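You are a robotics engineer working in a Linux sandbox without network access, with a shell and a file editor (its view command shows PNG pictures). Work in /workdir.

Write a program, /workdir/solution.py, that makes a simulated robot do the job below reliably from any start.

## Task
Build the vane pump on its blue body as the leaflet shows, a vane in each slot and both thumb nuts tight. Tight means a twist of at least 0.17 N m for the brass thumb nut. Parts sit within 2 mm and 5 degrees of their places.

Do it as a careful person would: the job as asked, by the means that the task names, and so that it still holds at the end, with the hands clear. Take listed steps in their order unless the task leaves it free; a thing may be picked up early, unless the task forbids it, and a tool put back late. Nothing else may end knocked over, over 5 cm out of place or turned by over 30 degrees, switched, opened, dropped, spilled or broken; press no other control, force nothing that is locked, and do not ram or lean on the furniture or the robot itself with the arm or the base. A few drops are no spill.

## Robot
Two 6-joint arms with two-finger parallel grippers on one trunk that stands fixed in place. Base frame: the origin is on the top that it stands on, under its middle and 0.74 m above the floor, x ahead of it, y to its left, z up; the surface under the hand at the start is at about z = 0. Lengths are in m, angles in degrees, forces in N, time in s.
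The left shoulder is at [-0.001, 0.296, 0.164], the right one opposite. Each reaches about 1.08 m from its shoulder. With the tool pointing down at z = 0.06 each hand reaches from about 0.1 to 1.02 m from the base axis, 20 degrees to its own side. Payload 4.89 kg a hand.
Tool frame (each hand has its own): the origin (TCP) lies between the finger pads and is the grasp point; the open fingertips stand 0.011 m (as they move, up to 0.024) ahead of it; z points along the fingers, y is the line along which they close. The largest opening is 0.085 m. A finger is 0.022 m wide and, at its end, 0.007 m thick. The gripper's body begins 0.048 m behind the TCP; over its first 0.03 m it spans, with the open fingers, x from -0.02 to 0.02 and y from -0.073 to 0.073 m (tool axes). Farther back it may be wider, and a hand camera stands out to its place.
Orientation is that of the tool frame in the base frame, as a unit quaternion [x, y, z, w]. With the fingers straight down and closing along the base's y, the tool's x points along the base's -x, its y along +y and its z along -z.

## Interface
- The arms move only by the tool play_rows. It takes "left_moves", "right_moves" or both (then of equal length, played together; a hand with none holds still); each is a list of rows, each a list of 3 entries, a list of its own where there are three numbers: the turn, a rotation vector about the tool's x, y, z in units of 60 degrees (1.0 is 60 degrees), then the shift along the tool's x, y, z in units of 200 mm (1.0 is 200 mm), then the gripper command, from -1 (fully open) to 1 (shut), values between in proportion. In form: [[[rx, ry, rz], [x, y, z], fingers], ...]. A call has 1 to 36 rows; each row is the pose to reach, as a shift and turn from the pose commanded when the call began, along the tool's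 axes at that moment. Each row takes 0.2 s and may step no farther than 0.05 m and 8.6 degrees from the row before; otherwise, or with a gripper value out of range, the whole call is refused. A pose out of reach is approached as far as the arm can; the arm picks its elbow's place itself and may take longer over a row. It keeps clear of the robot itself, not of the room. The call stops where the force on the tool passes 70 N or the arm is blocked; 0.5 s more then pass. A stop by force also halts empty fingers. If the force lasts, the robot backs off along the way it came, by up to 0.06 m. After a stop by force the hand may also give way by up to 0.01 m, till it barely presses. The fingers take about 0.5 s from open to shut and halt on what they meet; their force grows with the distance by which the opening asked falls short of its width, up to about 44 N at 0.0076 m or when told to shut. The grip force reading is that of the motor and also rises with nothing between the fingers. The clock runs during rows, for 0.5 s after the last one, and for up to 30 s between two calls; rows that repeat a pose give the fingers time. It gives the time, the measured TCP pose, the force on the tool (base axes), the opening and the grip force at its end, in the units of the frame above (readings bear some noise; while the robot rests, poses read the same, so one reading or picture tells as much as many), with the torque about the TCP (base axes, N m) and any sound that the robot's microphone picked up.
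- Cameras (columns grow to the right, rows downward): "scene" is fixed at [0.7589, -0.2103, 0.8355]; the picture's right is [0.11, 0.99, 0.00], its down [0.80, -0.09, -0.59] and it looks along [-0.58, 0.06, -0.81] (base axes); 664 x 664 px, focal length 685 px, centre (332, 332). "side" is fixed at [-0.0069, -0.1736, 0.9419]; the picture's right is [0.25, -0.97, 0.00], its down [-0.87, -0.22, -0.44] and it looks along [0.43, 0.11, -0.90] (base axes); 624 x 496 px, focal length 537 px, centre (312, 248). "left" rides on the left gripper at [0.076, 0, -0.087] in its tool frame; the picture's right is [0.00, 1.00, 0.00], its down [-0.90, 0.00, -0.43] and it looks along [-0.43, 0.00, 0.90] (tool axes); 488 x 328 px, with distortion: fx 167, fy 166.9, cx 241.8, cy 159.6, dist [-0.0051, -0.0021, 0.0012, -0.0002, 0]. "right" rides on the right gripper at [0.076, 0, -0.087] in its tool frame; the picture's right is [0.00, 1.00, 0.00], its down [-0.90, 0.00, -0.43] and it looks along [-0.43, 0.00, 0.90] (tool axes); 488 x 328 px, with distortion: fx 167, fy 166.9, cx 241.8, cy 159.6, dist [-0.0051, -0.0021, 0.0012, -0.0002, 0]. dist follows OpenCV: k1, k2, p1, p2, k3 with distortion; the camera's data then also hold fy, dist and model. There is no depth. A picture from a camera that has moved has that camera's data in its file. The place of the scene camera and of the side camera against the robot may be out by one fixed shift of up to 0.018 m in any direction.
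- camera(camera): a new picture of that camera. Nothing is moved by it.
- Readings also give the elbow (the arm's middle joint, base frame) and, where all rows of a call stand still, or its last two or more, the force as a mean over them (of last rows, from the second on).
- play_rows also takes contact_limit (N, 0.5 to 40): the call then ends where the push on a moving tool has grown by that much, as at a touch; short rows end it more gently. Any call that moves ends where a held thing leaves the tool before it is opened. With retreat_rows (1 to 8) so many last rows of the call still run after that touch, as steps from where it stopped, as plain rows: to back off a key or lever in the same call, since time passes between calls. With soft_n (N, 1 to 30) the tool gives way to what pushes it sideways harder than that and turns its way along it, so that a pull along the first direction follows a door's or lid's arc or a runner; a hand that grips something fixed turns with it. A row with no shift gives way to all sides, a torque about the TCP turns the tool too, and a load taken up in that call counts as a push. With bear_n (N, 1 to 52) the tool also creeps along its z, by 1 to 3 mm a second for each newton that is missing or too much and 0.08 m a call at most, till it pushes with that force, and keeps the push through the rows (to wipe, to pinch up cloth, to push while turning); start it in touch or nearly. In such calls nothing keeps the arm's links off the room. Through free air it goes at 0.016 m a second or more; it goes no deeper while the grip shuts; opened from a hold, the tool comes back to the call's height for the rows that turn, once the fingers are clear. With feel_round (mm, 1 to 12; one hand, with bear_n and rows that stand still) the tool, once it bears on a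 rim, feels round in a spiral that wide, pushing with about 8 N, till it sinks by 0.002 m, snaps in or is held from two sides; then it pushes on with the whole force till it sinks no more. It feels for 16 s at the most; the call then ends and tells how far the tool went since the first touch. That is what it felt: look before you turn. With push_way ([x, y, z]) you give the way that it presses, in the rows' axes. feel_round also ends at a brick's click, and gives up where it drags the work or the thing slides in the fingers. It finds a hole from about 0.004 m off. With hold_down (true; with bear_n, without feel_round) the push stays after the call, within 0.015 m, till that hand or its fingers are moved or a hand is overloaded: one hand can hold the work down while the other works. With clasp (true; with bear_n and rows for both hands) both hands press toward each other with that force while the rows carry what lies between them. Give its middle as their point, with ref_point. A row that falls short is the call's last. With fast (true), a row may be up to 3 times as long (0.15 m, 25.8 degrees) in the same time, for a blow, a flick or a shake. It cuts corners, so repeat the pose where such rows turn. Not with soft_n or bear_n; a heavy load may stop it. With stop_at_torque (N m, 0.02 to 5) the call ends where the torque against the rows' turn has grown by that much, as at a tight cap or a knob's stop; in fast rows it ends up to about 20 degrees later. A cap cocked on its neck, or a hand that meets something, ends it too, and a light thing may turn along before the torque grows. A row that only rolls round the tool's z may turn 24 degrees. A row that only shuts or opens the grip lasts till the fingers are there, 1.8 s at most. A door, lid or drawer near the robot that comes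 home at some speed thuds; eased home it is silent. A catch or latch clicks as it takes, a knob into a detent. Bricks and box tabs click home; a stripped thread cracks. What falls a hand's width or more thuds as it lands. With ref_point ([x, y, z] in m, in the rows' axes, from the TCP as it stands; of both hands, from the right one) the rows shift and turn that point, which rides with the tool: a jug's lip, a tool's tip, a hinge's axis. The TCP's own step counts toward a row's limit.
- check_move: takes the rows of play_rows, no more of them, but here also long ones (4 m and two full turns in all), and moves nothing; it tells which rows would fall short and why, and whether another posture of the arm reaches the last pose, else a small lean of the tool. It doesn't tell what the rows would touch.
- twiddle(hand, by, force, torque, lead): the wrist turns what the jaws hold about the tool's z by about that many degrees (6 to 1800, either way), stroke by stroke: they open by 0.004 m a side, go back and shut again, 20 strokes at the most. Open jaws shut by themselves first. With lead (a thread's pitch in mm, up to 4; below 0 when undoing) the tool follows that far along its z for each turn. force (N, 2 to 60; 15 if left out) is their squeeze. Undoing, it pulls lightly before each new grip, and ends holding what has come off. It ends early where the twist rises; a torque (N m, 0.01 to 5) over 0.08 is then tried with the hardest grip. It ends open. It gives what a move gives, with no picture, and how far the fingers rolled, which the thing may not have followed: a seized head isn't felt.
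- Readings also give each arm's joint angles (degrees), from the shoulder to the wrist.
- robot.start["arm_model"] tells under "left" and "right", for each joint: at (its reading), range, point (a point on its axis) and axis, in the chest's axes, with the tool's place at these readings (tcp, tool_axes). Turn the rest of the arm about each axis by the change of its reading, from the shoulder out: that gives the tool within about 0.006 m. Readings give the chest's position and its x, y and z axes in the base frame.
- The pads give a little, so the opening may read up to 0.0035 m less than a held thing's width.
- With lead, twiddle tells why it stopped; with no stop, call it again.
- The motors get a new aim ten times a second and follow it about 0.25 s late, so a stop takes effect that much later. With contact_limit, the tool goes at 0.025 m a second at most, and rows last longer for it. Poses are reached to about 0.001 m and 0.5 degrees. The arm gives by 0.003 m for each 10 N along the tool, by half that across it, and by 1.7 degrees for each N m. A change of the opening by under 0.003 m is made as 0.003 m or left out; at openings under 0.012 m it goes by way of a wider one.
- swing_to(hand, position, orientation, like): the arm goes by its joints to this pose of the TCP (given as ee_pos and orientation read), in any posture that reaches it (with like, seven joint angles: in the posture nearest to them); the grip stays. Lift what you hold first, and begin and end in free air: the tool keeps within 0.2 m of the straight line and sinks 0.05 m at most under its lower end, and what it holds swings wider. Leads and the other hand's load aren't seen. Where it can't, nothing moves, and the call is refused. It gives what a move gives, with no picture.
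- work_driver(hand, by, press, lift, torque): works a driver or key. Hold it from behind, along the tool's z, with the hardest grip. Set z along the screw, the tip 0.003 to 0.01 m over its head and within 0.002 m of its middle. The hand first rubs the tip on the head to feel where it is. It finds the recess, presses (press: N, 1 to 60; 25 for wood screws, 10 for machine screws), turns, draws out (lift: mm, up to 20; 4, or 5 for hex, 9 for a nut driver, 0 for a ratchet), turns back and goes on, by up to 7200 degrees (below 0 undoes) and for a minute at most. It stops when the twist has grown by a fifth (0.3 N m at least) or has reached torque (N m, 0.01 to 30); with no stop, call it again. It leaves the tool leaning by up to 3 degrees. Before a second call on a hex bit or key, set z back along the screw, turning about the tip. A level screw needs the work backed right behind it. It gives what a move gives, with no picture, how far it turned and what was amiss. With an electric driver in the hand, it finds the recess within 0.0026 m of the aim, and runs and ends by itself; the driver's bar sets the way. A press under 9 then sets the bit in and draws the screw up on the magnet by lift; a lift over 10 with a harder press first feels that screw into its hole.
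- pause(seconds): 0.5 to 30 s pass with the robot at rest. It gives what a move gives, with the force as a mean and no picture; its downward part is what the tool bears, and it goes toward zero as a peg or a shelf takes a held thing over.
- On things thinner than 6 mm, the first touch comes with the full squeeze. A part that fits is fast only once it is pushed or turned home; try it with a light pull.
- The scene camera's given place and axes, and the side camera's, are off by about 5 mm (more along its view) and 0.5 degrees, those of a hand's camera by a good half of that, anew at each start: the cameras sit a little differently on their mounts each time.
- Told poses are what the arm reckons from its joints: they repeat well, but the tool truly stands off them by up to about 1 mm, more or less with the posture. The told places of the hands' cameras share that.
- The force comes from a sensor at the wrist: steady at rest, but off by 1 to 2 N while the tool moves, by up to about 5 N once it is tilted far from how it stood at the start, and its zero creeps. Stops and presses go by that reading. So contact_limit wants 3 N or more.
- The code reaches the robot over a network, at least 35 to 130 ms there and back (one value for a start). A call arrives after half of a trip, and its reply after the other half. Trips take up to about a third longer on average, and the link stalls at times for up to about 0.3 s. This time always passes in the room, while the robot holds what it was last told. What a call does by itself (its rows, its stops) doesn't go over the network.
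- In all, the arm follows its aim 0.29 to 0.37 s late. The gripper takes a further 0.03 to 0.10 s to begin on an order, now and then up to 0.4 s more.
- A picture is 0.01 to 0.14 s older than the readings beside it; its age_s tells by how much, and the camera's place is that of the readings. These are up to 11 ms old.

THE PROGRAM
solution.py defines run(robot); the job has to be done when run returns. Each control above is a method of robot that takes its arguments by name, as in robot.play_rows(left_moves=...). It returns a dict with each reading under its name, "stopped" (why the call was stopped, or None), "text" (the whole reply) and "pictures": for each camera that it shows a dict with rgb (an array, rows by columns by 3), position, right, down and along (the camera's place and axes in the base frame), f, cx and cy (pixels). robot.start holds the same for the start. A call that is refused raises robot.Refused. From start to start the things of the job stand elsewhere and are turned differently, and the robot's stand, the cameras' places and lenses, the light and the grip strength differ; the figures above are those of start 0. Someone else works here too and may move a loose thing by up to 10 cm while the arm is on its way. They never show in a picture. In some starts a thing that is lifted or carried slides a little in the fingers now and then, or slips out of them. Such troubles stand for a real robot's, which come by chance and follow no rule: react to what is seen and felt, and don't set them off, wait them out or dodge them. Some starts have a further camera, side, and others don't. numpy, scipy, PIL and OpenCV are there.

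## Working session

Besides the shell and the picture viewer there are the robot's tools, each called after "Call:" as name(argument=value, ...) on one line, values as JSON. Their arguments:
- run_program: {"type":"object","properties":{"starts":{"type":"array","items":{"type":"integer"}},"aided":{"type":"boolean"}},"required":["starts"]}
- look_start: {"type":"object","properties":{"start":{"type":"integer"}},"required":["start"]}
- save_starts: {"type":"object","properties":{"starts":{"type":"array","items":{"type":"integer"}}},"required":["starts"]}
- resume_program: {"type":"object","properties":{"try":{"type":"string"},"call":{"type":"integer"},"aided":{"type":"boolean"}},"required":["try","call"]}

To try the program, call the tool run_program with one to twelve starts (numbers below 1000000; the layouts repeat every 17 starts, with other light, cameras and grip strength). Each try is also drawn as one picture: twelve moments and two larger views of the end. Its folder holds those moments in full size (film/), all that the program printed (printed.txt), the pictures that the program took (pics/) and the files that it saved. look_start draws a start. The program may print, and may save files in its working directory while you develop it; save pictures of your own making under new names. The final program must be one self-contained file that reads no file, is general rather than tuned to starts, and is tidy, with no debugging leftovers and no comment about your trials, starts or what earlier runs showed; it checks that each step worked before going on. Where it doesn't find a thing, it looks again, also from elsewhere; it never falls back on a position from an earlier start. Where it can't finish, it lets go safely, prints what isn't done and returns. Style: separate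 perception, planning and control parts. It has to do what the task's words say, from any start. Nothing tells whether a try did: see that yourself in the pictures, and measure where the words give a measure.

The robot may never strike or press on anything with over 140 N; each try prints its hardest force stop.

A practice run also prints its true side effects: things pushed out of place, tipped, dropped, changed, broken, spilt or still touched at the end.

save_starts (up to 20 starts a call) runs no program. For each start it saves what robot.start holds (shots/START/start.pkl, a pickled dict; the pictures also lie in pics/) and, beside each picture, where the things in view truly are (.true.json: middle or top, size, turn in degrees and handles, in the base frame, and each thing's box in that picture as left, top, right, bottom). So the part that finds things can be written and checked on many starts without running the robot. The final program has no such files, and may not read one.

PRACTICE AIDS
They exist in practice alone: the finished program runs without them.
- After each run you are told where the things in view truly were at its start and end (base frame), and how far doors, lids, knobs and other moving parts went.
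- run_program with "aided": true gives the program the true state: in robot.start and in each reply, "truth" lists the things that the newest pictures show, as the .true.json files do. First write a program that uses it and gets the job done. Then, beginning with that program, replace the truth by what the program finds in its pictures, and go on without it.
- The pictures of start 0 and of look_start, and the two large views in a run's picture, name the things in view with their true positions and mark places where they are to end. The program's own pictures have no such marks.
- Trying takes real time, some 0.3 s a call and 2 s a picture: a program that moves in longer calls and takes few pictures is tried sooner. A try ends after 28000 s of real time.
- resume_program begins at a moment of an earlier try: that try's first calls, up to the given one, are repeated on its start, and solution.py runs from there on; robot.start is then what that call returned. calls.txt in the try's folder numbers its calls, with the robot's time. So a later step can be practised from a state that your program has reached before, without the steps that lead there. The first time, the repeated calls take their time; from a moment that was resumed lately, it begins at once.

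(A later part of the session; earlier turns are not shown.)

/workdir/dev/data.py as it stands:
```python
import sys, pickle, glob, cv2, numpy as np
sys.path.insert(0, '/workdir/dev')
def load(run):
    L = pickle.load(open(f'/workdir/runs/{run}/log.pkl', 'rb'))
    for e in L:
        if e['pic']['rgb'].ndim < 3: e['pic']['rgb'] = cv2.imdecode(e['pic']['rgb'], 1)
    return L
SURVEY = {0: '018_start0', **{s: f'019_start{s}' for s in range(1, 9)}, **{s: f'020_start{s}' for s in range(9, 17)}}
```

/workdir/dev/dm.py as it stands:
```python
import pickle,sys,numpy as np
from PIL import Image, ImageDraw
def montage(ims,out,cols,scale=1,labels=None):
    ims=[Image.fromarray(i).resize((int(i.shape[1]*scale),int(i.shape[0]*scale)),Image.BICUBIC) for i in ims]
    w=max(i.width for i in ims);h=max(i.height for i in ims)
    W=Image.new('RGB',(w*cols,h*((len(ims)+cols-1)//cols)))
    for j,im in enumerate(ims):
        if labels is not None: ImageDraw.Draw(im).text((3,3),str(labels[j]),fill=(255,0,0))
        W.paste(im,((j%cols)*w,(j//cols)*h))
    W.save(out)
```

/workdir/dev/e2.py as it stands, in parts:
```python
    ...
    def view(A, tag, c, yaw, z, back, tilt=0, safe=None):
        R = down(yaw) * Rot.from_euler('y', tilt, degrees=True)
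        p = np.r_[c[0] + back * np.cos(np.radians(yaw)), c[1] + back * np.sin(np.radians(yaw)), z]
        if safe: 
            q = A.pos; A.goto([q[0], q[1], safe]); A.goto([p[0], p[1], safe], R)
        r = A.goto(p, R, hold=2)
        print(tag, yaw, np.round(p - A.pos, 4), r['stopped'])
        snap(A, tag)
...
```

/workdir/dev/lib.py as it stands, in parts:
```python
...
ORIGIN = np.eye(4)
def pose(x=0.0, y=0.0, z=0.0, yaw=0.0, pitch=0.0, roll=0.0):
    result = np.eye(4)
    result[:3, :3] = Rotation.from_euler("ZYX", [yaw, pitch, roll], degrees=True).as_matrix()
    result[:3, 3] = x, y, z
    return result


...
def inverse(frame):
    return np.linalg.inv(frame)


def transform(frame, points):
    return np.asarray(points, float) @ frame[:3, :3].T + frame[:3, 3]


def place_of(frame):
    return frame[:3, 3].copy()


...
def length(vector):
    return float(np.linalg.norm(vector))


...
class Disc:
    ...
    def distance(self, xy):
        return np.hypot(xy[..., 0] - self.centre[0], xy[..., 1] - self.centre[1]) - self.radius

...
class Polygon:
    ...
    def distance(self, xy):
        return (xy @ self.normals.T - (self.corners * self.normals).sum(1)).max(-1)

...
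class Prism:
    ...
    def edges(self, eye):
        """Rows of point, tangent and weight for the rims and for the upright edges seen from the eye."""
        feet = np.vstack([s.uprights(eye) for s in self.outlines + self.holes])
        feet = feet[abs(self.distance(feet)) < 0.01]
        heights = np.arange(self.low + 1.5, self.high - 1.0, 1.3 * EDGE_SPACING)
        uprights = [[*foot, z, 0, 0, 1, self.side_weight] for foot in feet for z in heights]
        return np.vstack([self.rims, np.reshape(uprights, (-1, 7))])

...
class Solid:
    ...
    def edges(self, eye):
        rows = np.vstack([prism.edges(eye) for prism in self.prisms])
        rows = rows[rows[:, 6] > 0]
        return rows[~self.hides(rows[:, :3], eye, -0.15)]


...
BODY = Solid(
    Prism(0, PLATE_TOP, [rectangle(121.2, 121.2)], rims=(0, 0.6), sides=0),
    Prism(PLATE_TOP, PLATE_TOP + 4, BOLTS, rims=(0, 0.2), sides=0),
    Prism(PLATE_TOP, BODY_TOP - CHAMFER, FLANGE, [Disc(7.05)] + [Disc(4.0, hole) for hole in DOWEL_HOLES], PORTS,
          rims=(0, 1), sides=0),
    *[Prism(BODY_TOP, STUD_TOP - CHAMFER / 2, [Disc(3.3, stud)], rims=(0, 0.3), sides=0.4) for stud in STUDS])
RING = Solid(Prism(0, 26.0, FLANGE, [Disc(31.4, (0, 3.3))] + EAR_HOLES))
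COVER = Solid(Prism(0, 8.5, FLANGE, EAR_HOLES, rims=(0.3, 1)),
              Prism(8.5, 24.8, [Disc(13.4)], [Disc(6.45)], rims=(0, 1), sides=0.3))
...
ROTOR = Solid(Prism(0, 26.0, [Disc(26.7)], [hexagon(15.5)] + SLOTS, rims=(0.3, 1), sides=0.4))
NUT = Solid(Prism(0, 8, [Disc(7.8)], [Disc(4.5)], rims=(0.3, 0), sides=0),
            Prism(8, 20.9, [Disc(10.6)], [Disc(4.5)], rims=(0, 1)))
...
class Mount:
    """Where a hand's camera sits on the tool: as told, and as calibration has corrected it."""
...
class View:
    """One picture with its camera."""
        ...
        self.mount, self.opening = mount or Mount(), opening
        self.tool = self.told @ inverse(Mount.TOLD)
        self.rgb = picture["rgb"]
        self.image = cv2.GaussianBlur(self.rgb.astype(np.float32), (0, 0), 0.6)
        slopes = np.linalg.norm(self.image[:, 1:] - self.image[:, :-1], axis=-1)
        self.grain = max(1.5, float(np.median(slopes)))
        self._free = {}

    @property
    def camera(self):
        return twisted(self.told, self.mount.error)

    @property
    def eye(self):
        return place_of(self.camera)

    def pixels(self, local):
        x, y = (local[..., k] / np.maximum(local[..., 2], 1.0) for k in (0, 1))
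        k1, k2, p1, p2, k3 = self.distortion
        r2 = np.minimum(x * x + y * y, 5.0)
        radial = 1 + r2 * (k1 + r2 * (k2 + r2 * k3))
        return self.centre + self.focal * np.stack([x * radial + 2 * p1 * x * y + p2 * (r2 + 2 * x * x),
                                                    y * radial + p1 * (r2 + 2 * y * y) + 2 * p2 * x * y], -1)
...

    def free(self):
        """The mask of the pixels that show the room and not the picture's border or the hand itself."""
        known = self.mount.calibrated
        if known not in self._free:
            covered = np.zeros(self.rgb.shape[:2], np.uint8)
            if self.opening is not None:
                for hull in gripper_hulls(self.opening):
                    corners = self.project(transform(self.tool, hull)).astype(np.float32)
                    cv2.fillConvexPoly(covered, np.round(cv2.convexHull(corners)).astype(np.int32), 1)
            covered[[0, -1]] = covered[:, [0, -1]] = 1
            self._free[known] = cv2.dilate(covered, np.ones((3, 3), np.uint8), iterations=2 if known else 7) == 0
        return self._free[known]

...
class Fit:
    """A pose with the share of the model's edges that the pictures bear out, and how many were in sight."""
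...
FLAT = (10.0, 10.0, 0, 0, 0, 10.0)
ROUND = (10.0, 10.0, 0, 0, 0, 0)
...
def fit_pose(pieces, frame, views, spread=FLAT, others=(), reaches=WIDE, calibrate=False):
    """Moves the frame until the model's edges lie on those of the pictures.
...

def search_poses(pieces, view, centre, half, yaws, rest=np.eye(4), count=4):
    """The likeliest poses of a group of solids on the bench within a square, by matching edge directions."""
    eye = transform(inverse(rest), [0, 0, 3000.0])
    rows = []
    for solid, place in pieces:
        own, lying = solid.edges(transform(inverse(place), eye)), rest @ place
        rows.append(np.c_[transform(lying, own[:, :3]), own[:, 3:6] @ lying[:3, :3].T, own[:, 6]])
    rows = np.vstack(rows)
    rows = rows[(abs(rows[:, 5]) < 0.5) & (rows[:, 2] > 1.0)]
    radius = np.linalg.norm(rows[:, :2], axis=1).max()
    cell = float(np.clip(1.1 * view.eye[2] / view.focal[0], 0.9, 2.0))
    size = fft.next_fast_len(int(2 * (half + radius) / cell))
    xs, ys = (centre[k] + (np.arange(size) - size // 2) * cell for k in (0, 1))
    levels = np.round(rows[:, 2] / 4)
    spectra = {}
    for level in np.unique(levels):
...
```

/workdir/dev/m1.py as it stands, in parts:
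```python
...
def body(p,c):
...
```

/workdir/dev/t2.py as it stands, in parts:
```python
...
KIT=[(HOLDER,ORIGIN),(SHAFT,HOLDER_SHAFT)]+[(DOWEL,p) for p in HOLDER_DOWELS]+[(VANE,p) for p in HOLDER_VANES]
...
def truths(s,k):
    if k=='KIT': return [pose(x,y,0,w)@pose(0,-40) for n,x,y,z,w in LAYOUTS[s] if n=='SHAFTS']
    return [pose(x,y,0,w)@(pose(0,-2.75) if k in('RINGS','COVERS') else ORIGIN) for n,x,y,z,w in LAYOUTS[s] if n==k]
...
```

```bash
cd /workdir/dev && python - <<'EOF'
s=open('p2_vision.py').read()
s=s.replace('''def search_poses(pieces, view, centre, half, yaws, rest=np.eye(4), count=4):
    """The likeliest poses of a group of solids on the bench within a square, by matching edge directions."""
    eye = transform(inverse(rest), [0, 0, 3000.0])
    rows = []
    for solid, place in pieces:
        own, lying = solid.edges(transform(inverse(place), eye)), rest @ place
        rows.append(np.c_[transform(lying, own[:, :3]), own[:, 3:6] @ lying[:3, :3].T, own[:, 6]])
''','''def search_poses(pieces, view, centre, half, yaws, count):
    """The likeliest poses of a group of solids on the bench within a square, by matching edge directions."""
    rows = []
    for solid, place in pieces:
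        own = solid.edges(transform(inverse(place), [0, 0, 3000.0]))
        rows.append(np.c_[transform(place, own[:, :3]), own[:, 3:6] @ place[:3, :3].T, own[:, 6]])
''')
s=s.replace('''    def free(self):''','''    @property
    def middle(self):
        """The spot on the bench in the middle of what the camera sees past the fingers."""
        ray = self.camera[:3, :3] @ [0, -0.3, 1]
        return (self.eye - ray * self.eye[2] / min(ray[2], -0.5))[:2]

    def free(self):''')
s+='''

def find_poses(pieces, views, period, spread=FLAT, others=(), count=3):
    """Fits of a group of solids that looks the same after a turn by period, the best first and no two alike."""
    reach = max(solid.radius + length(place_of(place)) for solid, place in pieces)
    yaws = np.arange(0, period, np.clip(300 / reach, 4, 10)) if period else [0]
    guesses = [found for view in views
               for found in search_poses(pieces, view, view.middle, 0.9 * view.eye[2], yaws, count)]
    fits = []
    for _, guess in sorted(guesses, key=lambda found: -found[0])[:8 * count]:
        spot = place_of(guess)
        near = sorted(views, key=lambda view: length(view.middle - spot[:2]))[:2]
        if all(solid.distance(transform(inverse(place), [spot + [0, 0, 3]]))[0] > 0 for solid, place in others):
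            fit = fit_pose(pieces, guess, near, spread, others)
            fits.append(fit)
    fits.sort(key=lambda fit: -fit.score)
    return [fit for n, fit in enumerate(fits)
            if all(length(place_of(fit.pose) - place_of(better.pose)) > 12 for better in fits[:n])]
'''
open('p2_vision.py','w').write(s)
EOF
cat p1_shapes.py p2_vision.py > lib.py; cat > t3.py <<'EOF'
import sys, time
from data import *
from lib import *
from t2 import truths, KIT
for s in map(int,sys.argv[1:]):
    L=[e for e in load(SURVEY[s])[3:] if e['side']=='left']
    m=Mount(); views=[View(e['pic'],m,e['opening']) for e in L]
    t=time.time()
    f=find_poses([(BODY,ORIGIN)],views,360); body=f[0].pose
    line=f"{s:2d} body {f[0].score:.2f}/{f[1].score:.2f}"
    views=[v for v in views if abs(v.middle[1]-body[1,3])<500]
    others=[(BODY,body)]
    for k,pieces,period,spread,n in (('KIT',KIT,360,FLAT,1),('COVERS',[(COVER,ORIGIN)],360,FLAT,1),('RINGS',[(RING,ORIGIN)],360,FLAT,1),('ROTORS',[(ROTOR,ORIGIN)],60,FLAT,1),('NUTS',[(NUT,ORIGIN)],0,ROUND,2)):
        f=find_poses(pieces,views,period,spread,others,count=3 if n==1 else 8)
        f=[x for x in f if length(place_of(x.pose)-place_of(body))<520]
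        line+=f" {k[:3]} "+' '.join(f"{x.score:.2f}({x.seen:.0f},d{min(length((place_of(x.pose)-place_of(q))[:2]) for q in truths(s,k)):.0f})" for x in f[:n+1])
        others+=[(so,x.pose@p) for x in f[:n] for so,p in pieces]
    print(line,f'{time.time()-t:.0f}s',flush=True)
EOF
(OMP_NUM_THREADS=1 python t3.py 0 1 2 3 4 5 6 7 8 > /tmp/a.txt & OMP_NUM_THREADS=1 python t3.py 9 10 11 12 13 14 15 16 > /tmp/b.txt; wait); cat /tmp/a.txt /tmp/b.txt
```

```text
 0 body 0.50/0.22 KIT 0.56(808,d2) 0.38(733,d56) COV 0.62(646,d0) 0.28(578,d278) RIN 0.75(705,d4) 0.22(429,d448) ROT 0.75(303,d2) 0.25(459,d712) NUT 0.79(112,d2) 0.58(110,d3) 0.43(45,d152) 20s
 1 body 0.72/0.24 KIT 0.70(1022,d7) 0.48(971,d60) COV 0.74(656,d6) 0.29(708,d159) RIN 0.76(892,d6) 0.21(767,d611) ROT 0.49(470,d7) 0.46(430,d5) NUT 0.81(116,d5) 0.77(111,d6) 0.46(16,d297) 21s
 2 body 0.78/0.26 KIT 0.73(842,d3) 0.45(940,d56) COV 0.64(561,d4) 0.24(651,d383) RIN 0.85(761,d4) 0.23(795,d289) ROT 0.89(475,d2) 0.28(475,d630) NUT 0.95(55,d2) 0.86(114,d1) 0.45(111,d257) 24s
 3 body 0.77/0.23 KIT 0.75(623,d1) 0.44(771,d54) COV 0.76(679,d2) 0.29(722,d326) RIN 0.83(918,d3) 0.27(432,d614) ROT 0.87(228,d3) 0.30(222,d819) NUT 0.93(112,d2) 0.89(111,d2) 0.43(62,d322) 17s
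 4 body 0.64/0.23 KIT 0.61(973,d3) 0.39(982,d52) COV 0.74(658,d3) 0.26(722,d242) RIN 0.64(916,d4) 0.20(738,d605) ROT 0.63(301,d3) 0.27(374,d804) NUT 0.81(117,d4) 0.76(111,d4) 0.42(116,d181) 23s
 5 body 0.65/0.24 KIT 0.63(869,d5) 0.40(716,d53) COV 0.46(696,d6) 0.24(633,d287) RIN 0.65(756,d6) 0.20(894,d486) ROT 0.45(466,d5) 0.24(462,d724) NUT 0.78(112,d6) 0.72(110,d5) 0.43(63,d122) 23s
 6 body 0.70/0.26 KIT 0.61(928,d5) 0.40(699,d59) COV 0.79(554,d6) 0.32(659,d182) RIN 0.71(787,d6) 0.21(891,d641) ROT 0.78(457,d5) 0.27(458,d472) NUT 0.84(119,d6) 0.82(110,d5) 0.78(28,d308) 23s
 7 body 0.65/0.20 KIT 0.63(846,d5) 0.40(814,d59) COV 0.44(702,d4) 0.26(614,d308) RIN 0.70(731,d5) 0.22(751,d20) ROT 0.49(472,d3) 0.26(463,d714) NUT 0.86(111,d4) 0.84(116,d4) 0.34(111,d415) 23s
 8 body 0.62/0.25 KIT 0.63(994,d2) 0.40(962,d54) COV 0.72(491,d3) 0.26(693,d337) RIN 0.72(866,d3) 0.23(780,d21) ROT 0.55(459,d4) 0.30(475,d533) NUT 0.74(111,d2) 0.74(81,d3) 0.42(111,d54) 24s
 9 body 0.42/0.24 KIT 0.43(772,d3) 0.29(862,d57) COV 0.37(639,d9) 0.35(720,d175) RIN 0.40(915,d2) 0.21(919,d24) ROT 0.47(469,d3) 0.26(456,d606) NUT 0.77(11,d157) 0.57(111,d6) 0.51(69,d261) 23s
10 body 0.66/0.20 KIT 0.58(909,d3) 0.35(1050,d57) COV 0.48(656,d4) 0.27(731,d224) RIN 0.59(892,d2) 0.28(893,d17) ROT 0.72(467,d4) 0.26(472,d30) NUT 0.84(112,d4) 0.78(111,d3) 0.39(59,d517) 21s
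11 body 0.55/0.24 KIT 0.45(819,d4) 0.32(793,d55) COV 0.56(731,d4) 0.30(594,d338) RIN 0.57(723,d2) 0.23(721,d27) ROT 0.58(466,d5) 0.29(464,d562) NUT 0.77(114,d6) 0.67(117,d6) 0.59(10,d386) 24s
12 body 0.55/0.29 KIT 0.61(877,d6) 0.39(971,d59) COV 0.63(728,d7) 0.30(471,d277) RIN 0.55(649,d7) 0.23(682,d15) ROT 0.68(456,d5) 0.25(460,d584) NUT 0.73(102,d5) 0.71(24,d459) 0.68(111,d6) 23s
13 body 0.57/0.23 KIT 0.54(924,d8) 0.35(892,d54) COV 0.56(552,d6) 0.30(661,d199) RIN 0.57(823,d7) 0.23(878,d22) ROT 0.60(464,d6) 0.23(379,d231) NUT 0.76(116,d6) 0.65(113,d6) 0.64(16,d199) 21s
14 body 0.46/0.23 KIT 0.44(890,d3) 0.30(984,d51) COV 0.48(725,d3) 0.34(573,d258) RIN 0.53(707,d3) 0.22(677,d13) ROT 0.43(469,d6) 0.23(450,d839) NUT 0.83(9,d454) 0.59(111,d1) 0.57(115,d3) 19s
15 body 0.57/0.22 KIT 0.41(942,d2) 0.28(836,d46) COV 0.63(632,d3) 0.28(708,d244) RIN 0.35(859,d2) 0.20(897,d713) ROT 0.60(457,d2) 0.23(465,d573) NUT 0.75(110,d4) 0.74(100,d4) 0.72(23,d338) 23s
16 body 0.62/0.23 KIT 0.55(878,d5) 0.36(885,d59) COV 0.66(660,d2) 0.29(558,d231) RIN 0.58(697,d4) 0.23(896,d790) ROT 0.68(467,d5) 0.23(463,d593) NUT 0.80(111,d3) 0.72(29,d382) 0.71(93,d2) 23s
```

```bash
cd /workdir/dev && python - <<'EOF'
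s=open('p2_vision.py').read()
i=s.index('def find_poses')
s=s[:i]+'''def find_poses(pieces, views, period, spread=FLAT, others=(), count=3):
    """Fits of a group of solids that looks the same after a turn by period, the best first and no two alike."""
    reach = max(solid.radius + length(place_of(place)) for solid, place in pieces)
    yaws = np.arange(0, period, np.clip(300 / reach, 4, 10)) if period else [0]
    outline = rims_from_above(pieces)[:, 6].sum()
    guesses = [(merit, guess, view) for view in views
               for merit, guess in search_poses(pieces, view, view.middle, 0.9 * view.eye[2], yaws, count)
               if not any(covers(solid, place, guess) for solid, place in others)]
    fits = []
    for _, guess, view in sorted(guesses, key=lambda found: -found[0])[:6 * count]:
        fit = fit_pose(pieces, guess, [view], spread, others)
        fits.append(Fit(fit.pose, fit.score * min(1.0, fit.seen / (0.8 * outline)), fit.seen))
    fits.sort(key=lambda fit: -fit.score)
    return [fit for n, fit in enumerate(fits)
            if all(length(place_of(fit.pose) - place_of(better.pose)) > 12 for better in fits[:n])]
'''
s=s.replace('''def search_poses(pieces, view, centre, half, yaws, count):
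    """The likeliest poses of a group of solids on the bench within a square, by matching edge directions."""
    rows = []
    for solid, place in pieces:
        own = solid.edges(transform(inverse(place), [0, 0, 3000.0]))
        rows.append(np.c_[transform(place, own[:, :3]), own[:, 3:6] @ place[:3, :3].T, own[:, 6]])
    rows = np.vstack(rows)
    rows = rows[(abs(rows[:, 5]) < 0.5) & (rows[:, 2] > 1.0)]
''','''def rims_from_above(pieces):
    """The level edges of a group of solids on the bench, seen from high above."""
    rows = []
    for solid, place in pieces:
        own = solid.edges(transform(inverse(place), [0, 0, 3000.0]))
        rows.append(np.c_[transform(place, own[:, :3]), own[:, 3:6] @ place[:3, :3].T, own[:, 6]])
    rows = np.vstack(rows)
    return rows[(abs(rows[:, 5]) < 0.5) & (rows[:, 2] > 1.0)]


def search_poses(pieces, view, centre, half, yaws, count):
    """The likeliest poses of a group of solids on the bench within a square, by matching edge directions."""
    rows = rims_from_above(pieces)
''')
s=s.replace('''def find_poses''','''def covers(solid, place, spot):
    """Whether a solid takes up this spot on the bench."""
    return solid.distance(transform(inverse(place), [place_of(spot) + [0, 0, 3]]))[0] < 3


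def find_poses''')
open('p2_vision.py','w').write(s)
EOF
cat p1_shapes.py p2_vision.py > lib.py; (OMP_NUM_THREADS=1 python t3.py 0 1 2 3 4 5 6 7 8 > /tmp/a.txt & OMP_NUM_THREADS=1 python t3.py 9 10 11 12 13 14 15 16 > /tmp/b.txt; wait); cat /tmp/a.txt /tmp/b.txt | sed 's/([0-9]*,/(/g'
python - <<'EOF'
from data import *
from dm import montage
ims=[]
for s in (2,9,15,14):
    L=[e for e in load(SURVEY[s])[3:] if e['side']=='left']
    ims+=[L[5]['pic']['rgb'][:260,70:420],L[7]['pic']['rgb'][:260,70:420]]
montage(ims,'/workdir/pics/b.png',4,1.4,[2,2,9,9,15,15,14,14])
EOF
```

```text
 0 body 0.64/0.28 KIT 0.61(d2) 0.40(d55) COV 0.72(d1) 0.35(d278) RIN 0.78(d4) 0.26(d20) ROT 0.77(d2) 0.36(d712) NUT 0.90(d2) 0.89(d4) 0.42(d76) 17s
 1 body 0.78/0.34 KIT 0.78(d7) 0.71(d7) COV 0.81(d6) 0.36(d160) RIN 0.80(d6) 0.27(d598) ROT 0.88(d7) 0.87(d5) NUT 0.94(d5) 0.92(d5) 0.88(d7) 17s
 2 body 0.77/0.28 KIT 0.74(d3) 0.44(d56) COV 0.83(d4) 0.36(d383) RIN 0.88(d4) 0.30(d505) ROT 0.91(d3) 0.39(d703) NUT 0.95(d2) 0.92(d2) 0.57(d260) 18s
 3 body 0.81/0.27 KIT 0.75(d1) 0.47(d54) COV 0.80(d3) 0.29(d324) RIN 0.87(d3) 0.27(d614) ROT 0.87(d2) 0.31(d36) NUT 0.95(d2) 0.94(d2) 0.50(d178) 15s
 4 body 0.75/0.25 KIT 0.66(d4) 0.47(d40) COV 0.75(d3) 0.35(d241) RIN 0.67(d3) 0.26(d31) ROT 0.78(d3) 0.35(d804) NUT 0.82(d5) 0.81(d4) 0.59(d181) 18s
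 5 body 0.69/0.26 KIT 0.64(d6) 0.40(d56) COV 0.77(d5) 0.29(d289) RIN 0.76(d6) 0.27(d486) ROT 0.76(d6) 0.35(d704) NUT 0.90(d6) 0.83(d4) 0.44(d88) 18s
 6 body 0.80/0.26 KIT 0.66(d5) 0.41(d59) COV 0.81(d6) 0.36(d181) RIN 0.77(d5) 0.28(d625) ROT 0.87(d5) 0.38(d443) NUT 0.92(d6) 0.90(d5) 0.52(d405) 18s
 7 body 0.67/0.24 KIT 0.67(d5) 0.48(d59) COV 0.76(d4) 0.34(d308) RIN 0.73(d6) 0.27(d20) ROT 0.78(d3) 0.36(d694) NUT 0.90(d4) 0.84(d4) 0.44(d422) 19s
 8 body 0.69/0.30 KIT 0.67(d1) 0.44(d54) COV 0.78(d3) 0.36(d337) RIN 0.84(d3) 0.28(d21) ROT 0.89(d4) 0.38(d608) NUT 0.90(d1) 0.90(d2) 0.52(d55) 19s
 9 body 0.64/0.25 KIT 0.44(d5) 0.31(d79) COV 0.60(d2) 0.47(d175) RIN 0.49(d2) 0.27(d24) ROT 0.78(d3) 0.39(d606) NUT 0.92(d6) 0.84(d3) 0.51(d207) 19s
10 body 0.73/0.25 KIT 0.62(d2) 0.41(d10) COV 0.78(d4) 0.30(d227) RIN 0.68(d1) 0.32(d17) ROT 0.85(d5) 0.33(d523) NUT 0.88(d4) 0.83(d2) 0.41(d334) 17s
11 body 0.73/0.31 KIT 0.66(d3) 0.35(d56) COV 0.70(d4) 0.37(d339) RIN 0.61(d1) 0.29(d619) ROT 0.87(d4) 0.42(d563) NUT 0.91(d6) 0.86(d6) 0.57(d167) 18s
12 body 0.70/0.35 KIT 0.65(d6) 0.41(d59) COV 0.75(d7) 0.32(d277) RIN 0.69(d7) 0.30(d15) ROT 0.87(d5) 0.38(d576) NUT 0.95(d6) 0.91(d4) 0.45(d138) 19s
13 body 0.75/0.31 KIT 0.58(d7) 0.42(d54) COV 0.72(d6) 0.35(d200) RIN 0.66(d9) 0.28(d23) ROT 0.85(d6) 0.36(d616) NUT 0.91(d6) 0.88(d6) 0.46(d300) 16s
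14 body 0.70/0.30 KIT 0.56(d6) 0.42(d55) COV 0.64(d5) 0.34(d256) RIN 0.66(d3) 0.26(d497) ROT 0.71(d6) 0.34(d800) NUT 0.88(d1) 0.87(d3) 0.46(d117) 17s
15 body 0.68/0.26 KIT 0.50(d2) 0.34(d46) COV 0.67(d3) 0.33(d243) RIN 0.53(d2) 0.25(d715) ROT 0.74(d3) 0.35(d573) NUT 0.87(d4) 0.81(d4) 0.47(d411) 19s
16 body 0.67/0.27 KIT 0.60(d5) 0.39(d59) COV 0.71(d2) 0.30(d231) RIN 0.55(d4) 0.29(d789) ROT 0.75(d5) 0.37(d564) NUT 0.90(d3) 0.85(d2) 0.44(d276) 19s
```

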